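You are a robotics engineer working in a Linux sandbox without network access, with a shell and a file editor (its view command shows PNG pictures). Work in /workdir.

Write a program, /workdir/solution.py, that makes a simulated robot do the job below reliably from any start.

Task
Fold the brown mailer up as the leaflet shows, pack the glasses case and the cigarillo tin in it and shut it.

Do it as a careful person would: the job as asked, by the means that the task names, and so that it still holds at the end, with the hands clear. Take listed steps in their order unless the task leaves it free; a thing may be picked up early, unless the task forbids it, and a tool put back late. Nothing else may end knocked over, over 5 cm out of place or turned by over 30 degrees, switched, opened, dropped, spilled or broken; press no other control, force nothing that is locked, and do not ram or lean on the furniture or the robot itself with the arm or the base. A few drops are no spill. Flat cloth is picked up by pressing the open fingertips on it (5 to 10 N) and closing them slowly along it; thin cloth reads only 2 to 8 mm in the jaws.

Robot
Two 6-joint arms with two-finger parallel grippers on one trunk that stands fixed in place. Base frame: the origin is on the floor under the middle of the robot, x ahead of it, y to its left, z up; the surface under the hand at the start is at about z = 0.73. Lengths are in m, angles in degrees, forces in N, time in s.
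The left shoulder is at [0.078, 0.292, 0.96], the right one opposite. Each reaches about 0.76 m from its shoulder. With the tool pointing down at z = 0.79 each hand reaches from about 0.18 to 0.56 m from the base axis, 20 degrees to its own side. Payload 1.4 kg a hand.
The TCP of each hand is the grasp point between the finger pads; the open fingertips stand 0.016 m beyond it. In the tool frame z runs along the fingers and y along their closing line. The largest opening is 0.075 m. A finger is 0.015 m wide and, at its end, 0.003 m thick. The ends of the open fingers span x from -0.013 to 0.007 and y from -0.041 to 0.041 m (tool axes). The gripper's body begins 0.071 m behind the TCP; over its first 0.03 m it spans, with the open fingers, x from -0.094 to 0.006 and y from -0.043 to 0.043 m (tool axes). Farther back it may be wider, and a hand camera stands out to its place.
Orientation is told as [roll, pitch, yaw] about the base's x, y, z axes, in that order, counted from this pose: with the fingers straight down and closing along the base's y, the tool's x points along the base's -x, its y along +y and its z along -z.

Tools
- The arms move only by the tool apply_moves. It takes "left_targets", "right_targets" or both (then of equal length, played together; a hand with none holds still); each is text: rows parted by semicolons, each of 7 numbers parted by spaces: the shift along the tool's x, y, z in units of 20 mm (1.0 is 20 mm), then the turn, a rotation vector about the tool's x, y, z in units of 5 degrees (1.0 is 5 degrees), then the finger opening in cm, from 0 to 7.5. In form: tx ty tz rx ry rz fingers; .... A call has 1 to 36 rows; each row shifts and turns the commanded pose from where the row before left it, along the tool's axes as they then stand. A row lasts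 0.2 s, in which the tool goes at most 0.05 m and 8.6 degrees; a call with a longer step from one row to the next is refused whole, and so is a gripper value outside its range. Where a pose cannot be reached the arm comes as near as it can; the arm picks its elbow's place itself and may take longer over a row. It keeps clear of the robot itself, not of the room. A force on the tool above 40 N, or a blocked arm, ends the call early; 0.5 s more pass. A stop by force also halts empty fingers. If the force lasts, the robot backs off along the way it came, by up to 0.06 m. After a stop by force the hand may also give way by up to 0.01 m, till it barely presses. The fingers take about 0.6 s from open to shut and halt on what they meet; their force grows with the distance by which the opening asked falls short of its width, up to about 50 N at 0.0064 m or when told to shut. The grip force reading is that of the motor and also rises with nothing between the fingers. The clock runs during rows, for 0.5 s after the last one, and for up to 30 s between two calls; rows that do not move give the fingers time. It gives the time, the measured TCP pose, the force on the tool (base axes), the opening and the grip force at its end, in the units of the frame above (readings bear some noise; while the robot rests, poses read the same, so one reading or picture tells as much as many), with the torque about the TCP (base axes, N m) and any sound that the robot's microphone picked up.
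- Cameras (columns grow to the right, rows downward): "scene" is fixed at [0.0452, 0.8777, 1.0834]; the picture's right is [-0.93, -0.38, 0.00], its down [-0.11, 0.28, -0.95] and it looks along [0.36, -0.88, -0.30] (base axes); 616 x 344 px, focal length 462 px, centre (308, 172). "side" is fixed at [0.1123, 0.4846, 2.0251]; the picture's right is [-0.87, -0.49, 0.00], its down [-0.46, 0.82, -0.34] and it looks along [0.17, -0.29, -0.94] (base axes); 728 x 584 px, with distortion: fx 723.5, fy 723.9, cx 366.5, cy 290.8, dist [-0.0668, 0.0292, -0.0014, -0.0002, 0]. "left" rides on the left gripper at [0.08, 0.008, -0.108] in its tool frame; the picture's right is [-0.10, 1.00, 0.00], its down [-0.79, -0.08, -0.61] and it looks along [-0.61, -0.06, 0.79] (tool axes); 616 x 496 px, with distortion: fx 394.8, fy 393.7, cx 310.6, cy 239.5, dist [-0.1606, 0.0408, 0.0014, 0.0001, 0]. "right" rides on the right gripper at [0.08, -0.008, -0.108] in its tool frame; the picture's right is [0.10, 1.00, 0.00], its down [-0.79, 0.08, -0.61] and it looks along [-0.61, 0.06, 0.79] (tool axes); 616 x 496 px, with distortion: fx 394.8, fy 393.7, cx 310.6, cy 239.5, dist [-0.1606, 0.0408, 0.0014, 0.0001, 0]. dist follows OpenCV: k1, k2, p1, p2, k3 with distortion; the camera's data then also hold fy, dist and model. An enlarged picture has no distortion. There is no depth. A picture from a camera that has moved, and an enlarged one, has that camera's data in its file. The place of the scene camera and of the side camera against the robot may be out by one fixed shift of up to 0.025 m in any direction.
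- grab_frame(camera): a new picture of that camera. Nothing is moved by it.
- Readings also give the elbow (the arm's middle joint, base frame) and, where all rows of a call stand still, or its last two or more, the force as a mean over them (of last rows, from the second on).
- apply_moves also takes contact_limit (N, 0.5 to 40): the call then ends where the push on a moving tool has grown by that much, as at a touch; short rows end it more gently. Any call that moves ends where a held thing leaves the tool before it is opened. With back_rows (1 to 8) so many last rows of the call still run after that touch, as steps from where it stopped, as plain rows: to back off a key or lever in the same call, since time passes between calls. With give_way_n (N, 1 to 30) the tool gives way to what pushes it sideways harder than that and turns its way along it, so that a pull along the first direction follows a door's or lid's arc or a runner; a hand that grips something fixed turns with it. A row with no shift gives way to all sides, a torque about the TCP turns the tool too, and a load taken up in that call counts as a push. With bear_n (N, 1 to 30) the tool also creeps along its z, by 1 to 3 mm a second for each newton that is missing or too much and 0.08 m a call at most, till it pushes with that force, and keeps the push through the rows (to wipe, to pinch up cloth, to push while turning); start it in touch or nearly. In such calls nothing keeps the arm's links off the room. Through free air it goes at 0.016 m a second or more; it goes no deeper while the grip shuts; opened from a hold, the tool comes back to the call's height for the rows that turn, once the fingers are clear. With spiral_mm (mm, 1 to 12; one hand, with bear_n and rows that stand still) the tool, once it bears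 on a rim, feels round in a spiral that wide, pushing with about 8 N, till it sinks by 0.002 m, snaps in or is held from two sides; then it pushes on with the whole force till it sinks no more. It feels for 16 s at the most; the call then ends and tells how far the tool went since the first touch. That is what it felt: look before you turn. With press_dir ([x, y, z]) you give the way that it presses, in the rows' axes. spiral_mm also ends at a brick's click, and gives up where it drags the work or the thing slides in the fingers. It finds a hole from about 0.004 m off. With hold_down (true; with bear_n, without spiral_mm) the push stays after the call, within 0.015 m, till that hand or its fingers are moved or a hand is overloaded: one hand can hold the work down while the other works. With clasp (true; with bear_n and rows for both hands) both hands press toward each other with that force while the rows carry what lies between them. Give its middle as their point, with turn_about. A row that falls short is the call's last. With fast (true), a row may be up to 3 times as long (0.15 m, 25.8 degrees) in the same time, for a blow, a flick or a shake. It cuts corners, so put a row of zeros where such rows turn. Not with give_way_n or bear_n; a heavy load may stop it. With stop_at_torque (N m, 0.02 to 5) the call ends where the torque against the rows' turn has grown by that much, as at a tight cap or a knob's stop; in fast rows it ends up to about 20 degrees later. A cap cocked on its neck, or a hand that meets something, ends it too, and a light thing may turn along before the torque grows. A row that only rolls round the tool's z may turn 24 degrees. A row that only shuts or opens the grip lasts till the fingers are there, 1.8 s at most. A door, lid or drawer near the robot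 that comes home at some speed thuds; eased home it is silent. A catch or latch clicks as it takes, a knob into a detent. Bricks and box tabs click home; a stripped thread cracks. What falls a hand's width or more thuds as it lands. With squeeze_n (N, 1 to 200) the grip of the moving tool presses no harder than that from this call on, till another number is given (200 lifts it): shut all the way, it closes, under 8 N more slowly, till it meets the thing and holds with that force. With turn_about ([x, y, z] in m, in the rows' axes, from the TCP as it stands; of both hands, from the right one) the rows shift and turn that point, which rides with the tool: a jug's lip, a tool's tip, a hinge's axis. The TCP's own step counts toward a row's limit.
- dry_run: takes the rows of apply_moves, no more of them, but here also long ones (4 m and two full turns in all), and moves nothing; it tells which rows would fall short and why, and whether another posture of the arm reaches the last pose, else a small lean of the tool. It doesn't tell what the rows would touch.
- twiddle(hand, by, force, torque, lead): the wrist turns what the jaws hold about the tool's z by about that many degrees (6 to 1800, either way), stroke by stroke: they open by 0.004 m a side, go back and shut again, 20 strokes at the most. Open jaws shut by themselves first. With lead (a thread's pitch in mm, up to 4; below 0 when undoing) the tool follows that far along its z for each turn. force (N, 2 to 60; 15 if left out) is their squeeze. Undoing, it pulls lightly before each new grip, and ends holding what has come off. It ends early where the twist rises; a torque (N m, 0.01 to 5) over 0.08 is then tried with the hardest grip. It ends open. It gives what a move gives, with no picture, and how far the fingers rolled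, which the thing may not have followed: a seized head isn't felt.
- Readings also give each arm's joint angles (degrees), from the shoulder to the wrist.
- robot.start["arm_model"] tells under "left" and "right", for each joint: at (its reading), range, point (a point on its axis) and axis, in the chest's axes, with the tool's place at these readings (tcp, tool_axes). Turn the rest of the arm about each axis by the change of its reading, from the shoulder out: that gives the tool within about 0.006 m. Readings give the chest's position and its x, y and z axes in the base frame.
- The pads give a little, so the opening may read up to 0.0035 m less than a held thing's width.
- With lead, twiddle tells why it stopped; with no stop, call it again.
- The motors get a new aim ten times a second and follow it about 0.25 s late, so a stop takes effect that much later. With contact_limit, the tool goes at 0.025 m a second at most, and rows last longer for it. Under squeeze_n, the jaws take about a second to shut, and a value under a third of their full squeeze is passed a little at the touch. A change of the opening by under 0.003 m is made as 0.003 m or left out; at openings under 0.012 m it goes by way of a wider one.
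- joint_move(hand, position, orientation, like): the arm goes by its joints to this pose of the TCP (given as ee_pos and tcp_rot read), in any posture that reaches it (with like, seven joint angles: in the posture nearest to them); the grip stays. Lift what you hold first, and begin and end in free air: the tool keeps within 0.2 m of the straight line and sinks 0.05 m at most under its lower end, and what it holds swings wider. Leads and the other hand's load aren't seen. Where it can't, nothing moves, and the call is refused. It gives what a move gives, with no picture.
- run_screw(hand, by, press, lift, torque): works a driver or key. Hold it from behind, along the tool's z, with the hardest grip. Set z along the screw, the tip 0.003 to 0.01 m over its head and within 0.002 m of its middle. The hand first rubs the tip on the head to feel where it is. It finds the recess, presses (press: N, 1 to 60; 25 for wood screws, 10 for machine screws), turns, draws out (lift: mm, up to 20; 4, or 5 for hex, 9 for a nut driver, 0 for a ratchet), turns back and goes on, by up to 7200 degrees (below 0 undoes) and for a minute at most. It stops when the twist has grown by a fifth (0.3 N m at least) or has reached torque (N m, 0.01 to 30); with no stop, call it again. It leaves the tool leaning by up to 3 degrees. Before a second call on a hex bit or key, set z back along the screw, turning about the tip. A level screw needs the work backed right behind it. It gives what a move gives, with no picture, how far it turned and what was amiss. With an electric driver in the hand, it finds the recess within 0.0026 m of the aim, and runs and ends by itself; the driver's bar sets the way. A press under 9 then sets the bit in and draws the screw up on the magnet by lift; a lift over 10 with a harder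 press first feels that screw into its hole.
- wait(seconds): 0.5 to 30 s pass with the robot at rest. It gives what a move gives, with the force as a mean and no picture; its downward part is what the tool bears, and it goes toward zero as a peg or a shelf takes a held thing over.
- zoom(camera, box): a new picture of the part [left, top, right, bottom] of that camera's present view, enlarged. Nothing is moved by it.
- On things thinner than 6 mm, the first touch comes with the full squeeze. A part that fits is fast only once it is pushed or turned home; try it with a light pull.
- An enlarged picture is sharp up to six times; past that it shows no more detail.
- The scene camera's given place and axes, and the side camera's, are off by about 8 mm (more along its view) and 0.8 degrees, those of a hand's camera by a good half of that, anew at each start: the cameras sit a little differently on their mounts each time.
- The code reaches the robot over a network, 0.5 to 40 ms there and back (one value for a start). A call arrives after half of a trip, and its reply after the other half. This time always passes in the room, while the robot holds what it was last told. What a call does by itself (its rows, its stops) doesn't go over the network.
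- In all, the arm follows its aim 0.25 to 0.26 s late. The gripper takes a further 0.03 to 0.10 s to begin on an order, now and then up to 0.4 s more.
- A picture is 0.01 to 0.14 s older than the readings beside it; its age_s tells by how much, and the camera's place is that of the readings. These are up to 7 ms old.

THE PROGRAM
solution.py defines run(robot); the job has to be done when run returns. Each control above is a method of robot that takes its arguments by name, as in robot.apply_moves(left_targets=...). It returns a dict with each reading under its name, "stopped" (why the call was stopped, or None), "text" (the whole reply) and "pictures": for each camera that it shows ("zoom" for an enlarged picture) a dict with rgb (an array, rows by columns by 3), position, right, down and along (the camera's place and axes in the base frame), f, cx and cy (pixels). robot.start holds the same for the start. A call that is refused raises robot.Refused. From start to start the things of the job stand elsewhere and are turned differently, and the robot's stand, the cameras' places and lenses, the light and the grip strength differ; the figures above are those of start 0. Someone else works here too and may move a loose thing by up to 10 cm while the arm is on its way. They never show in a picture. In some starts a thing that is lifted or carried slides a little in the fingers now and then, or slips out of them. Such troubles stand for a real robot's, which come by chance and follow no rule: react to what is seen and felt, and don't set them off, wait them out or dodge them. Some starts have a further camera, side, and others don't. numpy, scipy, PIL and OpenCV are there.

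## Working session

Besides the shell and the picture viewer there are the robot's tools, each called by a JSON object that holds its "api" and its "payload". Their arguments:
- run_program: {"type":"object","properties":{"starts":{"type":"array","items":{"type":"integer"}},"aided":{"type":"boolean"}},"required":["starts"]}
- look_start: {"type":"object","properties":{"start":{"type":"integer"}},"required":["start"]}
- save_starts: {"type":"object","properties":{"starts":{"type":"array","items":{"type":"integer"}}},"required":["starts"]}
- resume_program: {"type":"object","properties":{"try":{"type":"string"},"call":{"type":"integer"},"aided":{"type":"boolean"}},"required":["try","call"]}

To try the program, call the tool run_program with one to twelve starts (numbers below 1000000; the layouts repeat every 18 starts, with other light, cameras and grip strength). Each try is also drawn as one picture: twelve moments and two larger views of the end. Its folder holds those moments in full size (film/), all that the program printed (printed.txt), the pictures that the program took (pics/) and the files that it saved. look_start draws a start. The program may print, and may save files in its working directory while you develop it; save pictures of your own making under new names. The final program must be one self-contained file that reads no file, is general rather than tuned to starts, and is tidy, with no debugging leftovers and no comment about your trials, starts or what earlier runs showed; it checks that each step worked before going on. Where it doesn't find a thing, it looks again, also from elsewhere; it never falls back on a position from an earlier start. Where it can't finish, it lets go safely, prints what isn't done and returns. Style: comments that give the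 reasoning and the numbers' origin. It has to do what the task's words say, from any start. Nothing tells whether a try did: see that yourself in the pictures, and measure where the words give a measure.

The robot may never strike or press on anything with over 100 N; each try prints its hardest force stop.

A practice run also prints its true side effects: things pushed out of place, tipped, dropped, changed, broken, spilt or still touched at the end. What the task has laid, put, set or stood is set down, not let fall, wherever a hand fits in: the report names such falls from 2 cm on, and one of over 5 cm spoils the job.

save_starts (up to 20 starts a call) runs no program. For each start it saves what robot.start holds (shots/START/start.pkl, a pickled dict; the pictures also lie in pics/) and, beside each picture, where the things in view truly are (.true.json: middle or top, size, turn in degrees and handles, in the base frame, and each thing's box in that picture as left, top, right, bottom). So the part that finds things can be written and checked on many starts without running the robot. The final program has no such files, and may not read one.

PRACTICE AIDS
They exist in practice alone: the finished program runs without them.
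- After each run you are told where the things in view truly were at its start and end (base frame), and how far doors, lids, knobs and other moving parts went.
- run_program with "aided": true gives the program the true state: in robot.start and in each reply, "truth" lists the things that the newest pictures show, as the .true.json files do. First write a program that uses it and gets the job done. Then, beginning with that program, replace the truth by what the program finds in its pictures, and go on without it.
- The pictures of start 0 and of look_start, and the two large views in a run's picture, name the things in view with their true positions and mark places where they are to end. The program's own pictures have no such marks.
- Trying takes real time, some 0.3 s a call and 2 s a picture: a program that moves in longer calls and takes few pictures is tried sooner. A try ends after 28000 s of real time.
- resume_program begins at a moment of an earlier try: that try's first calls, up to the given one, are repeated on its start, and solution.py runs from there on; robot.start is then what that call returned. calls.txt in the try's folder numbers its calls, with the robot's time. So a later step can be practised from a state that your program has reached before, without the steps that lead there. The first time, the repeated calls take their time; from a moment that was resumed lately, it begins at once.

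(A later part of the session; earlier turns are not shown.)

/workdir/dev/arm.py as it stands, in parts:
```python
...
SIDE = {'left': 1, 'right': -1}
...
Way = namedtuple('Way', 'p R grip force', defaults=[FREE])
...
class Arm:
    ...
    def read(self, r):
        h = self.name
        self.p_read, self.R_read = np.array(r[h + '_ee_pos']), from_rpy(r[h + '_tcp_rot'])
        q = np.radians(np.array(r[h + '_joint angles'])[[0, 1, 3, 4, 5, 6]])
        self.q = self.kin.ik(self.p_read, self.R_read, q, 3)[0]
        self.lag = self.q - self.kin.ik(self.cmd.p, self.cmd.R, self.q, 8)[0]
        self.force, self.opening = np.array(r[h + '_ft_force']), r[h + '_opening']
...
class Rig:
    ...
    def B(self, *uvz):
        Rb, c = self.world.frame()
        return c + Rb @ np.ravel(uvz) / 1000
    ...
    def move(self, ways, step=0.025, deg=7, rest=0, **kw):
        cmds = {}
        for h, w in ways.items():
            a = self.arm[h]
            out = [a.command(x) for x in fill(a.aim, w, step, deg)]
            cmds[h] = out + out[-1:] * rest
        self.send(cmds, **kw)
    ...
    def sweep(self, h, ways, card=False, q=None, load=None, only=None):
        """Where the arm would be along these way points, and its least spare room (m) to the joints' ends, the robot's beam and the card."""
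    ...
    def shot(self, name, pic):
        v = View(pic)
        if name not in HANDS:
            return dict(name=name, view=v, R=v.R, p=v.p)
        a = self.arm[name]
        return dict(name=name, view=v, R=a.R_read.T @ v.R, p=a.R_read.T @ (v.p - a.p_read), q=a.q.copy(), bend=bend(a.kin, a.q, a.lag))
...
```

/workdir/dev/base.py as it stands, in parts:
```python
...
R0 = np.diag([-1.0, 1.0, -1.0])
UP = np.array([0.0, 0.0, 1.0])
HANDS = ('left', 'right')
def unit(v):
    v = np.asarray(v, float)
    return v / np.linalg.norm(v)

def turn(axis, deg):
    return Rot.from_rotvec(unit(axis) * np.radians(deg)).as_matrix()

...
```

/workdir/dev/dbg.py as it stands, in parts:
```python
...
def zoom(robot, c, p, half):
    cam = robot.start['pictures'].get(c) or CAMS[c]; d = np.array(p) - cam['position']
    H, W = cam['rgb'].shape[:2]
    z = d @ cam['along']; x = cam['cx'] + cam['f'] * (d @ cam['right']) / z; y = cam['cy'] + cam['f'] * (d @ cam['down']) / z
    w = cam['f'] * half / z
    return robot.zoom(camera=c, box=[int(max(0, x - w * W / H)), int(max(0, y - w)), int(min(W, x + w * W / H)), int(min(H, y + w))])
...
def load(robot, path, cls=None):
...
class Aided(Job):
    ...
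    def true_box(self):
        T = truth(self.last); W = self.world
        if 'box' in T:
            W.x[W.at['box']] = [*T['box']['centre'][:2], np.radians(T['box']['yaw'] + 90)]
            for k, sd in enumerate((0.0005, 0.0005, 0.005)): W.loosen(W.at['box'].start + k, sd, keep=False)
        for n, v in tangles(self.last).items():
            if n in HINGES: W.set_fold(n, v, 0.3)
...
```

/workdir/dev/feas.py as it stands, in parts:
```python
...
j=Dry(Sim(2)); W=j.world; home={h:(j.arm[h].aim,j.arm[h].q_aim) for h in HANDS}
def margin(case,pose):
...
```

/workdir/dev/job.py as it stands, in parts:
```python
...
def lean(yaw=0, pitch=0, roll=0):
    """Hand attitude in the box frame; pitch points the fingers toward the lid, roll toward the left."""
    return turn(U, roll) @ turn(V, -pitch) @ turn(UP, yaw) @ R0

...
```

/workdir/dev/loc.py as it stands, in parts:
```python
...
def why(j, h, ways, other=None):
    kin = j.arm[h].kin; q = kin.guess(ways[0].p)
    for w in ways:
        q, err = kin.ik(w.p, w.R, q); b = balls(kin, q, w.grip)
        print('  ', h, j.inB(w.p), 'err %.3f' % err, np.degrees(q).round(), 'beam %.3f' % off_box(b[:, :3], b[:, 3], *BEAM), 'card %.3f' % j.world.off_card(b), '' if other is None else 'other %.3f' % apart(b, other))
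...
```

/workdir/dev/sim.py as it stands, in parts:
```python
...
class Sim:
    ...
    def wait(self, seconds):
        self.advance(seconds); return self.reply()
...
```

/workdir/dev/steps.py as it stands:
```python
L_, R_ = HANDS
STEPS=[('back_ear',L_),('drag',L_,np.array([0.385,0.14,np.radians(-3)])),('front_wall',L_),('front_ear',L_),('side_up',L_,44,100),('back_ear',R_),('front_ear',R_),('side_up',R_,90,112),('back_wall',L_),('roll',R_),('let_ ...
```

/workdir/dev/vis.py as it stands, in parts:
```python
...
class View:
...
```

```bash
cd /workdir/dev; df -h /workdir | tail -1
python3 feas.py beL,beR0 '()' '()' '()' >/dev/null; cat > /tmp/k.py <<'E'
__name__='x'; exec(open('/workdir/dev/feas.py').read())
LAY=[(.273,.217,-15),(.31,.297,28),(.346,.14,-16),(.435,.188,-8),(.401,.142,-32),(.439,.089,37),(.341,.135,36),(.35,.141,-24),(.428,.015,-26),(.404,.283,-12),(.325,.233,-11),(.306,.027,-14),(.449,.151,26),(.368,.252,44),(.443,.123,22),(.382,.171,37),(.479,.155,11),(.463,.17,-34)]
for k,p in enumerate(LAY):
    r=[margin(c,p) for c in ('beL','beR0')]
    out=[]
    for h,sg in SIDE.items():
        for u, v, zz, yaw, tilt in ((60, 100, 150, 0, 0), (20, 120, 100, -60, 20), (60, 60, 100, 50, 10)):
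            q = j.B(u, sg * v, zz); o = unit(np.r_[(q - [0.06, sg * 0.3, 0])[:2], 0]); far = np.linalg.norm((q - [0.06, sg * 0.3, 0])[:2])
            R = turn(np.cross(o, UP), tilt + max(0, far - 0.42) * 200) @ turn(UP, np.degrees(np.arctan2(o[1], o[0])) + sg * yaw) @ R0
            out.append(round(j.sweep(h,[Way(q,R,7.5)],card=True).spare*1000))
    print(k,p,[(round(m*1000),o) for m,o in r],out)
for h,y in (('left',0.3),('right',-0.1)):
    for x,pitch in ((0.33,20),(0.28,-5)):
        why(j,h,[Way(np.array([x,y,1.04]),lean(0,pitch,0),0)])
E
python3 /tmp/k.py
```

```text
/dev/vda        252G  2.2G   79G   3% /
0 (0.273, 0.217, -15) [(16, (88, 0, 10, 3)), (16, (88, 0, 10, 3))] [61, 48, 75, 44, -5, 25]
1 (0.31, 0.297, 28) [(16, (88, 0, 10, 3)), (-1000, None)] [63, 4, 75, 40, 57, 60]
2 (0.346, 0.14, -16) [(16, (88, 0, 10, 3)), (16, (88, 0, 10, 3))] [43, 69, 75, 39, 69, 69]
3 (0.435, 0.188, -8) [(16, (88, 12, 10, 3)), (16, (88, 36, 10, 3))] [37, 69, 73, 55, 61, 62]
4 (0.401, 0.142, -32) [(16, (88, 12, 10, 3)), (16, (88, 0, 10, 3))] [39, 69, 73, 43, 67, 67]
5 (0.439, 0.089, 37) [(16, (88, 0, 10, 3)), (16, (88, 36, 10, 3))] [44, 69, 75, 50, 59, 62]
6 (0.341, 0.135, 36) [(16, (88, 0, 10, 3)), (16, (88, 24, 10, 3))] [64, 35, 75, 57, 62, 64]
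7 (0.35, 0.141, -24) [(16, (88, 0, 10, 3)), (16, (88, 0, 10, 3))] [38, 69, 75, 36, 62, 69]
8 (0.428, 0.015, -26) [(16, (88, 24, 10, 3)), (16, (88, 0, 10, 3))] [59, 64, 67, 31, 69, 71]
9 (0.404, 0.283, -12) [(16, (88, 0, 10, 3)), (-1000, None)] [31, 69, 75, 48, 58, 61]
10 (0.325, 0.233, -11) [(16, (88, 0, 10, 3)), (16, (88, 12, 25, 3))] [53, 69, 75, 61, 53, 64]
11 (0.306, 0.027, -14) [(16, (88, 0, 10, 3)), (16, (88, 0, 10, 3))] [43, 69, 75, 50, 48, 75]
12 (0.449, 0.151, 26) [(16, (88, 0, 10, 3)), (-1000, None)] [37, 69, 75, 45, 58, 61]
13 (0.368, 0.252, 44) [(16, (88, 0, 10, 3)), (-1000, None)] [62, 31, 75, 29, 57, 60]
14 (0.443, 0.123, 22) [(16, (88, 0, 10, 3)), (16, (88, 36, 10, 3))] [35, 69, 74, 51, 59, 62]
15 (0.382, 0.171, 37) [(16, (88, 0, 10, 3)), (16, (88, 36, 10, 3))] [59, 49, 75, 49, 59, 62]
16 (0.479, 0.155, 11) [(16, (88, 0, 25, 3)), (-1000, None)] [40, 69, 70, 46, 58, 61]
17 (0.463, 0.17, -34) [(16, (88, 24, 10, 3)), (16, (88, 12, 25, 3))] [59, 63, 68, 60, 62, 64]
   left [-183.    33.4  310. ] err 0.000 [-0. -8. 98. 70. 90. -0.] beam 0.189 card 0.294 
   left [-224.4    5.4  310. ] err 0.030 [-0.  4. 88. 88. 90. -0.] beam 0.190 card 0.289 
   right [  40.7 -298.2  310. ] err 0.000 [ 38.   8.  81.  74. 102.  36.] beam 0.189 card 0.294 
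   right [  -0.7 -326.2  310. ] err 0.044 [36. 19. 69. 88. 87. 36.] beam 0.182 card 0.290 
```

```bash
cd /workdir/dev; cat > e26.py <<'E'
def run(robot):
    import time
    j = Aided(robot); REC = []
    def rec(name, tag, box=None):
        r = j.robot.grab_frame(camera=name) if box is None else j.robot.zoom(camera=name, box=box)
        pic = r['pictures'][name if box is None else 'zoom']; s = j.shot(name, pic); s.pop('view')
        REC.append(dict(s, tag=tag, pic=dict(pic, rgb=cv2.imencode('.png', pic['rgb'])[1]), opening={h: a.opening for h, a in j.arm.items()}, qs={h: a.q.copy() for h, a in j.arm.items()}, truth=r.get('truth')))
    for x, z, pitch in ((0.33, 1.04, 20), (0.26, 0.97, 0)):
        j.move({h: [Way(np.array([x, y, z]), lean(0, pitch, 0), 0)] for h, y in (('left', 0.33), ('right', -0.12))}, step=0.04, deg=8, rest=2)
        for h in HANDS: rec(h, 'survey')
    rec('scene', 'survey'); j.last = j.robot.wait(seconds=0.5); j.true_box()
    j.move({'left': [Way(np.array([0.27, 0.5, 0.98]), turn(UP, 30) @ R0, 7.5)], 'right': [Way(np.array([0.3, -0.35, 0.98]), R0, 7.5)]}, step=0.04, deg=8)
    for h, sg in SIDE.items():
        home = j.arm[h].aim
        for u, v, zz, yaw, tilt in ((60, 100, 150, 0, 0), (30, 120, 100, -55, 20), (60, 60, 100, 50, 10)):
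            p = j.B(u, sg * v, zz)
            out = unit(np.r_[(p - [0.06, sg * 0.3, 0])[:2], 0])
            far = np.linalg.norm((p - [0.06, sg * 0.3, 0])[:2])
            R = turn(np.cross(out, UP), tilt + max(0, far - 0.42) * 200) @ turn(UP, np.degrees(np.arctan2(out[1], out[0])) + sg * yaw) @ R0
            j.move({h: [Way(p, R, 7.5)]}, rest=2, step=0.04, deg=8)
            rec(h, 'calib')
        j.move({h: [home]}, step=0.04, deg=8)
    pickle.dump(dict(rec=REC, start={k: v for k, v in robot.start.items() if k != 'pictures'}), open('rec.pkl', 'wb'))
    print('side' in robot.start['pictures'], j.last['time_s'])
E
./mk.sh base.py vis.py body.py est.py arm.py job.py dbg.py steps.py e26.py
```

```text
(no output)
```

{"api": "run_program", "payload": {"starts": [18,19,29,34], "aided": true}}

```text
start 18: the program ran to its end; ended at 32 s after 23 calls; force stops 0; side effects: none; picture: runs/047_start18/film.png
truly, at the start (base frame, m): brown mailer middle [0.273, 0.217, 0.731], turned -105.0 degrees; glasses case middle [0.31, -0.233, 0.748], turned -9.0 degrees; brown mailer inside top [0.277, 0.216, 0.733], turned -105.0 degrees; cigarillo tin middle [0.324, -0.147, 0.747], turned -9.0 degrees; brown mailer back wall middle [0.363, 0.193, 0.731], turned to -0.0 degrees (shut 90.0, open 0.0); brown mailer left back ear middle [0.394, 0.31, 0.731], turned to 0.0 degrees (shut 90.0, open 0.0); brown mailer lid middle [0.451, 0.169, 0.731], turned to -0.0 degrees (shut 90.0, open 0.0); brown mailer right back ear middle [0.33, 0.076, 0.731], turned to 0.0 degrees (shut 90.0, open 0.0); brown mailer left outer wall middle [0.308, 0.345, 0.731], turned to -0.0 degrees (shut 90.0, open 0.0); brown mailer front wall middle [0.184, 0.241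, 0.731], turned to 0.0 degrees (shut 90.0, open 0.0); brown mailer right outer wall middle [0.239, 0.089, 0.731], turned to -0.0 degrees (shut 90.0, open 0.0); brown mailer left lid wing middle [0.481, 0.277, 0.731], turned to 0.0 degrees (shut 90.0, open 0.0); brown mailer left wall top middle [0.318, 0.381, 0.731], turned to 0.0 degrees (shut 90.0, open 0.0); brown mailer right lid wing middle [0.422, 0.06, 0.731], turned to 0.0 degrees (shut 90.0, open 0.0); brown mailer right wall top middle [0.229, 0.053, 0.731], turned to 0.0 degrees (shut 90.0, open 0.0); brown mailer left front ear middle [0.217, 0.358, 0.731], turned to -0.0 degrees (shut 90.0, open 0.0)
truly, at the end (base frame, m): brown mailer middle [0.273, 0.217, 0.731], turned -105.0 degrees; glasses case middle [0.31, -0.233, 0.748], turned -9.0 degrees; brown mailer inside top [0.277, 0.216, 0.733], turned -105.0 degrees; cigarillo tin middle [0.324, -0.147, 0.747], turned -9.0 degrees; brown mailer left inner wall middle [0.327, 0.416, 0.731], turned to 0.0 degrees (shut 90.0, open 0.0); brown mailer left wall top middle [0.318, 0.381, 0.731], turned to 0.0 degrees (shut 90.0, open 0.0); brown mailer left front ear middle [0.217, 0.358, 0.731], turned to -0.0 degrees (shut 90.0, open 0.0); grey parts board middle [0.317, -0.191, 0.734], turned -9.0 degrees; brown mailer left outer wall middle [0.308, 0.345, 0.731], turned to -0.0 degrees (shut 90.0, open 0.0); brown mailer left back ear middle [0.394, 0.31, 0.731], turned to 0.0 degrees (shut 90.0, open 0.0); brown mailer front wall middle [0.184, 0.241, 0.731], turned to 0.0 degrees (shut 90.0, open 0.0); brown mailer left lid wing middle [0.481, 0.277, 0.731], turned to 0.0 degrees (shut 90.0, open 0.0); brown mailer back wall middle [0.363, 0.193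, 0.731], turned to -0.0 degrees (shut 90.0, open 0.0)
truly, parts that move: brown mailer back wall turns from 90 (shut) to 0 (open) degrees: -0 at the start, -0 to -0 on the way, -0 at the end; brown mailer left back ear turns from 90 (shut) to 0 (open) degrees: 0 at the start, 0 to 0 on the way, 0 at the end; brown mailer lid turns from 90 (shut) to 0 (open) degrees: -0 at the start, -0 to -0 on the way, -0 at the end; brown mailer right back ear turns from 90 (shut) to 0 (open) degrees: 0 at the start, 0 to 0 on the way, 0 at the end; brown mailer left outer wall turns from 90 (shut) to 0 (open) degrees: -0 at the start, -0 to -0 on the way, -0 at the end; brown mailer front wall turns from 90 (shut) to 0 (open) degrees: 0 at the start, 0 to 0 on the way, 0 at the end; brown mailer right outer wall turns from 90 (shut) to 0 (open) degrees: -0 at the start, -0 to -0 on the way, -0 at the end; brown mailer left lid wing turns from 90 (shut) to 0 (open) degrees: 0 at the start, 0 to 0 on the way, 0 at the end
True 32.0

start 19: the program ran to its end; ended at 31 s after 23 calls; force stops 0; side effects: none; picture: runs/047_start19/film.png
truly, at the start (base frame, m): brown mailer middle [0.31, 0.297, 0.731], turned -62.0 degrees; glasses case middle [0.345, -0.119, 0.748], turned 66.0 degrees; brown mailer inside top [0.313, 0.299, 0.733], turned -62.0 degrees; cigarillo tin middle [0.265, -0.083, 0.747], turned 66.0 degrees; grey parts board middle [0.306, -0.101, 0.734], turned 66.0 degrees; brown mailer right front ear middle [0.287, 0.146, 0.731], turned to -0.0 degrees (shut 90.0, open 0.0); brown mailer front wall middle [0.228, 0.253, 0.731], turned to 0.0 degrees (shut 90.0, open 0.0); brown mailer right inner wall middle [0.408, 0.115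, 0.731], turned to 0.0 degrees (shut 90.0, open 0.0); brown mailer back wall middle [0.392, 0.341, 0.731], turned to -0.0 degrees (shut 90.0, open 0.0); brown mailer right outer wall middle [0.373, 0.18, 0.731], turned to -0.0 degrees (shut 90.0, open 0.0); brown mailer right wall top middle [0.39, 0.147, 0.731], turned to 0.0 degrees (shut 90.0, open 0.0); brown mailer left front ear middle [0.172, 0.36, 0.731], turned to -0.0 degrees (shut 90.0, open 0.0); brown mailer left outer wall middle [0.247, 0.413, 0.731], turned to -0.0 degrees (shut 90.0, open 0.0); brown mailer right back ear middle [0.448, 0.233, 0.731], turned to 0.0 degrees (shut 90.0, open 0.0); brown mailer left back ear middle [0.333, 0.447, 0.731], turned to 0.0 degrees (shut 90.0, open 0.0); brown mailer left wall top middle [0.229, 0.446, 0.731], turned to 0.0 degrees (shut 90.0, open 0.0)
truly, at the end (base frame, m): brown mailer middle [0.31, 0.297, 0.731], turned -62.0 degrees; glasses case middle [0.345, -0.119, 0.748], turned 66.0 degrees; brown mailer inside top [0.313, 0.299, 0.733], turned -62.0 degrees; cigarillo tin middle [0.265, -0.083, 0.747], turned 66.0 degrees; brown mailer left inner wall middle [0.212, 0.479, 0.731], turned to 0.0 degrees (shut 90.0, open 0.0); brown mailer left wall top middle [0.229, 0.446, 0.731], turned to 0.0 degrees (shut 90.0, open 0.0); brown mailer left back ear middle [0.333, 0.447, 0.731], turned to 0.0 degrees (shut 90.0, open 0.0); brown mailer left outer wall middle [0.247, 0.413, 0.731], turned to -0.0 degrees (shut 90.0, open 0.0); brown mailer left lid wing middle [0.419, 0.483, 0.731], turned to 0.0 degrees (shut 90.0, open 0.0); brown mailer left front ear middle [0.172, 0.36, 0.731], turned to -0.0 degrees (shut 90.0, open 0.0); brown mailer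 back wall middle [0.392, 0.341, 0.731], turned to -0.0 degrees (shut 90.0, open 0.0); brown mailer lid middle [0.472, 0.384, 0.731], turned to -0.0 degrees (shut 90.0, open 0.0); brown mailer front wall middle [0.228, 0.253, 0.731], turned to 0.0 degrees (shut 90.0, open 0.0); grey parts board middle [0.306, -0.101, 0.734], turned 66.0 degrees; brown mailer tuck flap middle [0.55, 0.426, 0.731], turned to -0.0 degrees (shut 90.0, open 0.0); brown mailer right back ear middle [0.448, 0.233, 0.731], turned to 0.0 degrees (shut 90.0, open 0.0)
truly, parts that move: brown mailer right front ear turns from 90 (shut) to 0 (open) degrees: -0 at the start, -0 to -0 on the way, -0 at the end; brown mailer front wall turns from 90 (shut) to 0 (open) degrees: 0 at the start, 0 to 0 on the way, 0 at the end; brown mailer right inner wall turns from 90 (shut) to 0 (open) degrees: 0 at the start, 0 to 0 on the way, 0 at the end; brown mailer back wall turns from 90 (shut) to 0 (open) degrees: -0 at the start, -0 to -0 on the way, -0 at the end; brown mailer right outer wall turns from 90 (shut) to 0 (open) degrees: -0 at the start, -0 to -0 on the way, -0 at the end; brown mailer right wall top turns from 90 (shut) to 0 (open) degrees: 0 at the start, 0 to 0 on the way, 0 at the end; brown mailer left front ear turns from 90 (shut) to 0 (open) degrees: -0 at the start, -0 to -0 on the way, -0 at the end; brown mailer left outer wall turns from 90 (shut) to 0 (open) degrees: -0 at the start, -0 to -0 on the way, -0 at the end
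True 31.4

start 29: the program ran to its end; ended at 30 s after 23 calls; force stops 0; side effects: none; picture: runs/047_start29/film.png
truly, at the start (base frame, m): brown mailer middle [0.306, 0.027, 0.731], turned -104.0 degrees; glasses case middle [0.404, -0.417, 0.748], turned -29.0 degrees; brown mailer inside top [0.31, 0.026, 0.733], turned -104.0 degrees; cigarillo tin middle [0.446, -0.34, 0.747], turned -29.0 degrees; brown mailer left inner wall middle [0.355, 0.228, 0.731], turned to 0.0 degrees (shut 90.0, open 0.0); brown mailer left wall top middle [0.347, 0.192, 0.731], turned to 0.0 degrees (shut 90.0, open 0.0); brown mailer right inner wall middle [0.258, -0.174, 0.731], turned to 0.0 degrees (shut 90.0, open 0.0); brown mailer right wall top middle [0.266, -0.138, 0.731], turned to 0.0 degrees (shut 90.0, open 0.0); brown mailer left outer wall middle [0.338, 0.156, 0.731], turned to -0.0 degrees (shut 90.0, open 0.0); grey parts board middle [0.424, -0.38, 0.734], turned -29.0 degrees; brown mailer right outer wall middle [0.275, -0.102, 0.731], turned to -0.0 degrees (shut 90.0, open 0.0); brown mailer right back ear middle [0.367, -0.113, 0.731], turned to 0.0 degrees (shut 90.0, open 0.0); brown mailer left front ear middle [0.246, 0.166, 0.731], turned to -0.0 degrees (shut 90.0, open 0.0); brown mailer left back ear middle [0.424, 0.123, 0.731], turned to 0.0 degrees (shut 90.0, open 0.0); yellow napkin middle [0.487, 0.692, 0.753], its own corners [[0.474, 0.702, 0.737], [0.523, 0.627, 0.735], [0.492, 0.656, 0.776], [0.5, 0.744, 0.735]], 15% lying open; brown mailer right front ear middle [0.189, -0.069, 0.731], turned to -0.0 degrees (shut 90.0, open 0.0)
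truly, at the end (base frame, m): brown mailer middle [0.306, 0.027, 0.731], turned -104.0 degrees; glasses case middle [0.404, -0.417, 0.748], turned -29.0 degrees; brown mailer inside top [0.31, 0.026, 0.733], turned -104.0 degrees; cigarillo tin middle [0.446, -0.34, 0.747], turned -29.0 degrees; grey parts board middle [0.424, -0.38, 0.734], turned -29.0 degrees; brown mailer right inner wall middle [0.258, -0.174, 0.731], turned to 0.0 degrees (shut 90.0, open 0.0); brown mailer right wall top middle [0.266, -0.138, 0.731], turned to 0.0 degrees (shut 90.0, open 0.0); brown mailer right back ear middle [0.367, -0.113, 0.731], turned to 0.0 degrees (shut 90.0, open 0.0); brown mailer right outer wall middle [0.275, -0.102, 0.731], turned to -0.0 degrees (shut 90.0, open 0.0); brown mailer left inner wall middle [0.355, 0.228, 0.731], turned to 0.0 degrees (shut 90.0, open 0.0); brown mailer right lid wing middle [0.459, -0.126, 0.731], turned to 0.0 degrees (shut 90.0, open 0.0); yellow napkin middle [0.487, 0.692, 0.753], its own corners [[0.474, 0.702, 0.737], [0.523, 0.627, 0.735], [0.492, 0.656, 0.776], [0.5, 0.744, 0.735]], 15% lying open; brown mailer left wall top middle [0.347, 0.192, 0.731], turned to 0.0 degrees (shut 90.0, open 0.0); brown mailer right front ear middle [0.189, -0.069, 0.731], turned to -0.0 degrees (shut 90.0, open 0.0); white linen tub middle [0.5, 0.695, 0.745], turned -90.0 degrees; brown mailer left front ear middle [0.246, 0.166, 0.731], turned to -0.0 degrees (shut 90.0, open 0.0)
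truly, parts that move: brown mailer left inner wall turns from 90 (shut) to 0 (open) degrees: 0 at the start, 0 to 0 on the way, 0 at the end; brown mailer left wall top turns from 90 (shut) to 0 (open) degrees: 0 at the start, 0 to 0 on the way, 0 at the end; brown mailer right inner wall turns from 90 (shut) to 0 (open) degrees: 0 at the start, 0 to 0 on the way, 0 at the end; brown mailer right wall top turns from 90 (shut) to 0 (open) degrees: 0 at the start, 0 to 0 on the way, 0 at the end; brown mailer left outer wall turns from 90 (shut) to 0 (open) degrees: -0 at the start, -0 to -0 on the way, -0 at the end; brown mailer right outer wall turns from 90 (shut) to 0 (open) degrees: -0 at the start, -0 to -0 on the way, -0 at the end; brown mailer right back ear turns from 90 (shut) to 0 (open) degrees: 0 at the start, 0 to 0 on the way, 0 at the end; brown mailer left front ear turns from 90 (shut) to 0 (open) degrees: -0 at the start, -0 to -0 on the way, -0 at the end
True 30.5

start 34: the program ran to its end; ended at 34 s after 23 calls; force stops 0; side effects: none; picture: runs/047_start34/film.png
truly, at the start (base frame, m): brown mailer middle [0.479, 0.155, 0.731], turned -79.0 degrees; glasses case middle [0.584, -0.177, 0.748], turned 116.0 degrees; brown mailer inside top [0.483, 0.156, 0.733], turned -79.0 degrees; cigarillo tin middle [0.505, -0.216, 0.747], turned 116.0 degrees; brown mailer left inner wall middle [0.439, 0.358, 0.731], turned to 0.0 degrees (shut 90.0, open 0.0); brown mailer left wall top middle [0.446, 0.322, 0.731], turned to 0.0 degrees (shut 90.0, open 0.0); brown mailer left front ear middle [0.366, 0.256, 0.731], turned to -0.0 degrees (shut 90.0, open 0.0); brown mailer left outer wall middle [0.453, 0.285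, 0.731], turned to -0.0 degrees (shut 90.0, open 0.0); brown mailer left back ear middle [0.546, 0.292, 0.731], turned to 0.0 degrees (shut 90.0, open 0.0); brown mailer front wall middle [0.388, 0.137, 0.731], turned to 0.0 degrees (shut 90.0, open 0.0); grey parts board middle [0.545, -0.197, 0.734], turned 116.0 degrees
truly, at the end (base frame, m): brown mailer middle [0.479, 0.155, 0.731], turned -79.0 degrees; glasses case middle [0.584, -0.177, 0.748], turned 116.0 degrees; brown mailer inside top [0.483, 0.156, 0.733], turned -79.0 degrees; cigarillo tin middle [0.505, -0.216, 0.747], turned 116.0 degrees; brown mailer left inner wall middle [0.439, 0.358, 0.731], turned to 0.0 degrees (shut 90.0, open 0.0); brown mailer left wall top middle [0.446, 0.322, 0.731], turned to 0.0 degrees (shut 90.0, open 0.0); brown mailer left front ear middle [0.366, 0.256, 0.731], turned to -0.0 degrees (shut 90.0, open 0.0); brown mailer left outer wall middle [0.453, 0.285, 0.731], turned to -0.0 degrees (shut 90.0, open 0.0); grey parts board middle [0.545, -0.197, 0.734], turned 116.0 degrees; brown mailer left back ear middle [0.546, 0.292, 0.731], turned to 0.0 degrees (shut 90.0, open 0.0)
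truly, parts that move: brown mailer left inner wall turns from 90 (shut) to 0 (open) degrees: 0 at the start, 0 to 0 on the way, 0 at the end; brown mailer left wall top turns from 90 (shut) to 0 (open) degrees: 0 at the start, 0 to 0 on the way, 0 at the end; brown mailer left front ear turns from 90 (shut) to 0 (open) degrees: -0 at the start, -0 to -0 on the way, -0 at the end; brown mailer left outer wall turns from 90 (shut) to 0 (open) degrees: -0 at the start, -0 to -0 on the way, -0 at the end; brown mailer left back ear turns from 90 (shut) to 0 (open) degrees: 0 at the start, 0 to 0 on the way, 0 at the end; brown mailer front wall turns from 90 (shut) to 0 (open) degrees: 0 at the start, 0 to 0 on the way, 0 at the end; brown mailer right front ear turns from 90 (shut) to 0 (open) degrees: -0 at the start, -0 to -0 on the way, -0 at the end; brown mailer right inner wall turns from 90 (shut) to 0 (open) degrees: 0 at the start, 0 to 0 on the way, 0 at the end
True 33.5
```

```bash
cd /workdir; ls -d runs/04[7-9]* runs/05* 2>/dev/null; stat -c '%y %n' runs/04[7-9]*/rec.pkl runs/05*/rec.pkl
```

```text
runs/047_start18
runs/047_start19
runs/047_start29
runs/047_start34
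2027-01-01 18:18:00.083282180 +0000 runs/047_start18/rec.pkl
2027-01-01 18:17:59.163101152 +0000 runs/047_start19/rec.pkl
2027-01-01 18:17:59.072462387 +0000 runs/047_start29/rec.pkl
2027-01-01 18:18:00.611371958 +0000 runs/047_start34/rec.pklstat: cannot statx 'runs/05*/rec.pkl': No such file or directory
```

```bash
cd /workdir
cat > dev/rec.py <<'E'
import pickle,glob,sys,time
for f in 'base vis body est arm job'.split(): exec(compile(open('/workdir/dev/%s.py' % f).read(), f, 'exec'))
np.set_printoptions(precision=1, suppress=True, linewidth=220)
def recs(run):
    d=pickle.load(open(glob.glob('/workdir/runs/%s/rec.pkl'%run)[0],'rb'))
    for r in d['rec']:
        if 'pic' in r: r['pic']['rgb']=cv2.imdecode(r['pic']['rgb'],1); r['view']=View(r['pic'])
    return d
def sheet(ims,cols,w,gamma=0.75):
    ims=[cv2.resize(i,(w,i.shape[0]*w//i.shape[1]),interpolation=cv2.INTER_AREA) for i in ims]; h=max(i.shape[0] for i in ims)
    ims=[np.pad(i,((0,h-i.shape[0]),(0,0),(0,0))) for i in ims]; ims+=[ims[0]*0]*(-len(ims)%cols)
    im=np.vstack([np.hstack(ims[i:i+cols]) for i in range(0,len(ims),cols)])
    cv2.imwrite('/workdir/pics/a.png',(255*(im[...,::-1]/255.)**gamma).astype(np.uint8))
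E
python3 - <<'E'
exec(open('/workdir/dev/rec.py').read())
sheet([r['pic']['rgb'] for s in (18,19,29,34) for r in recs('047_start%d'%s)['rec'][:4]],4,450,1)
E
```

```text
(no output)
```

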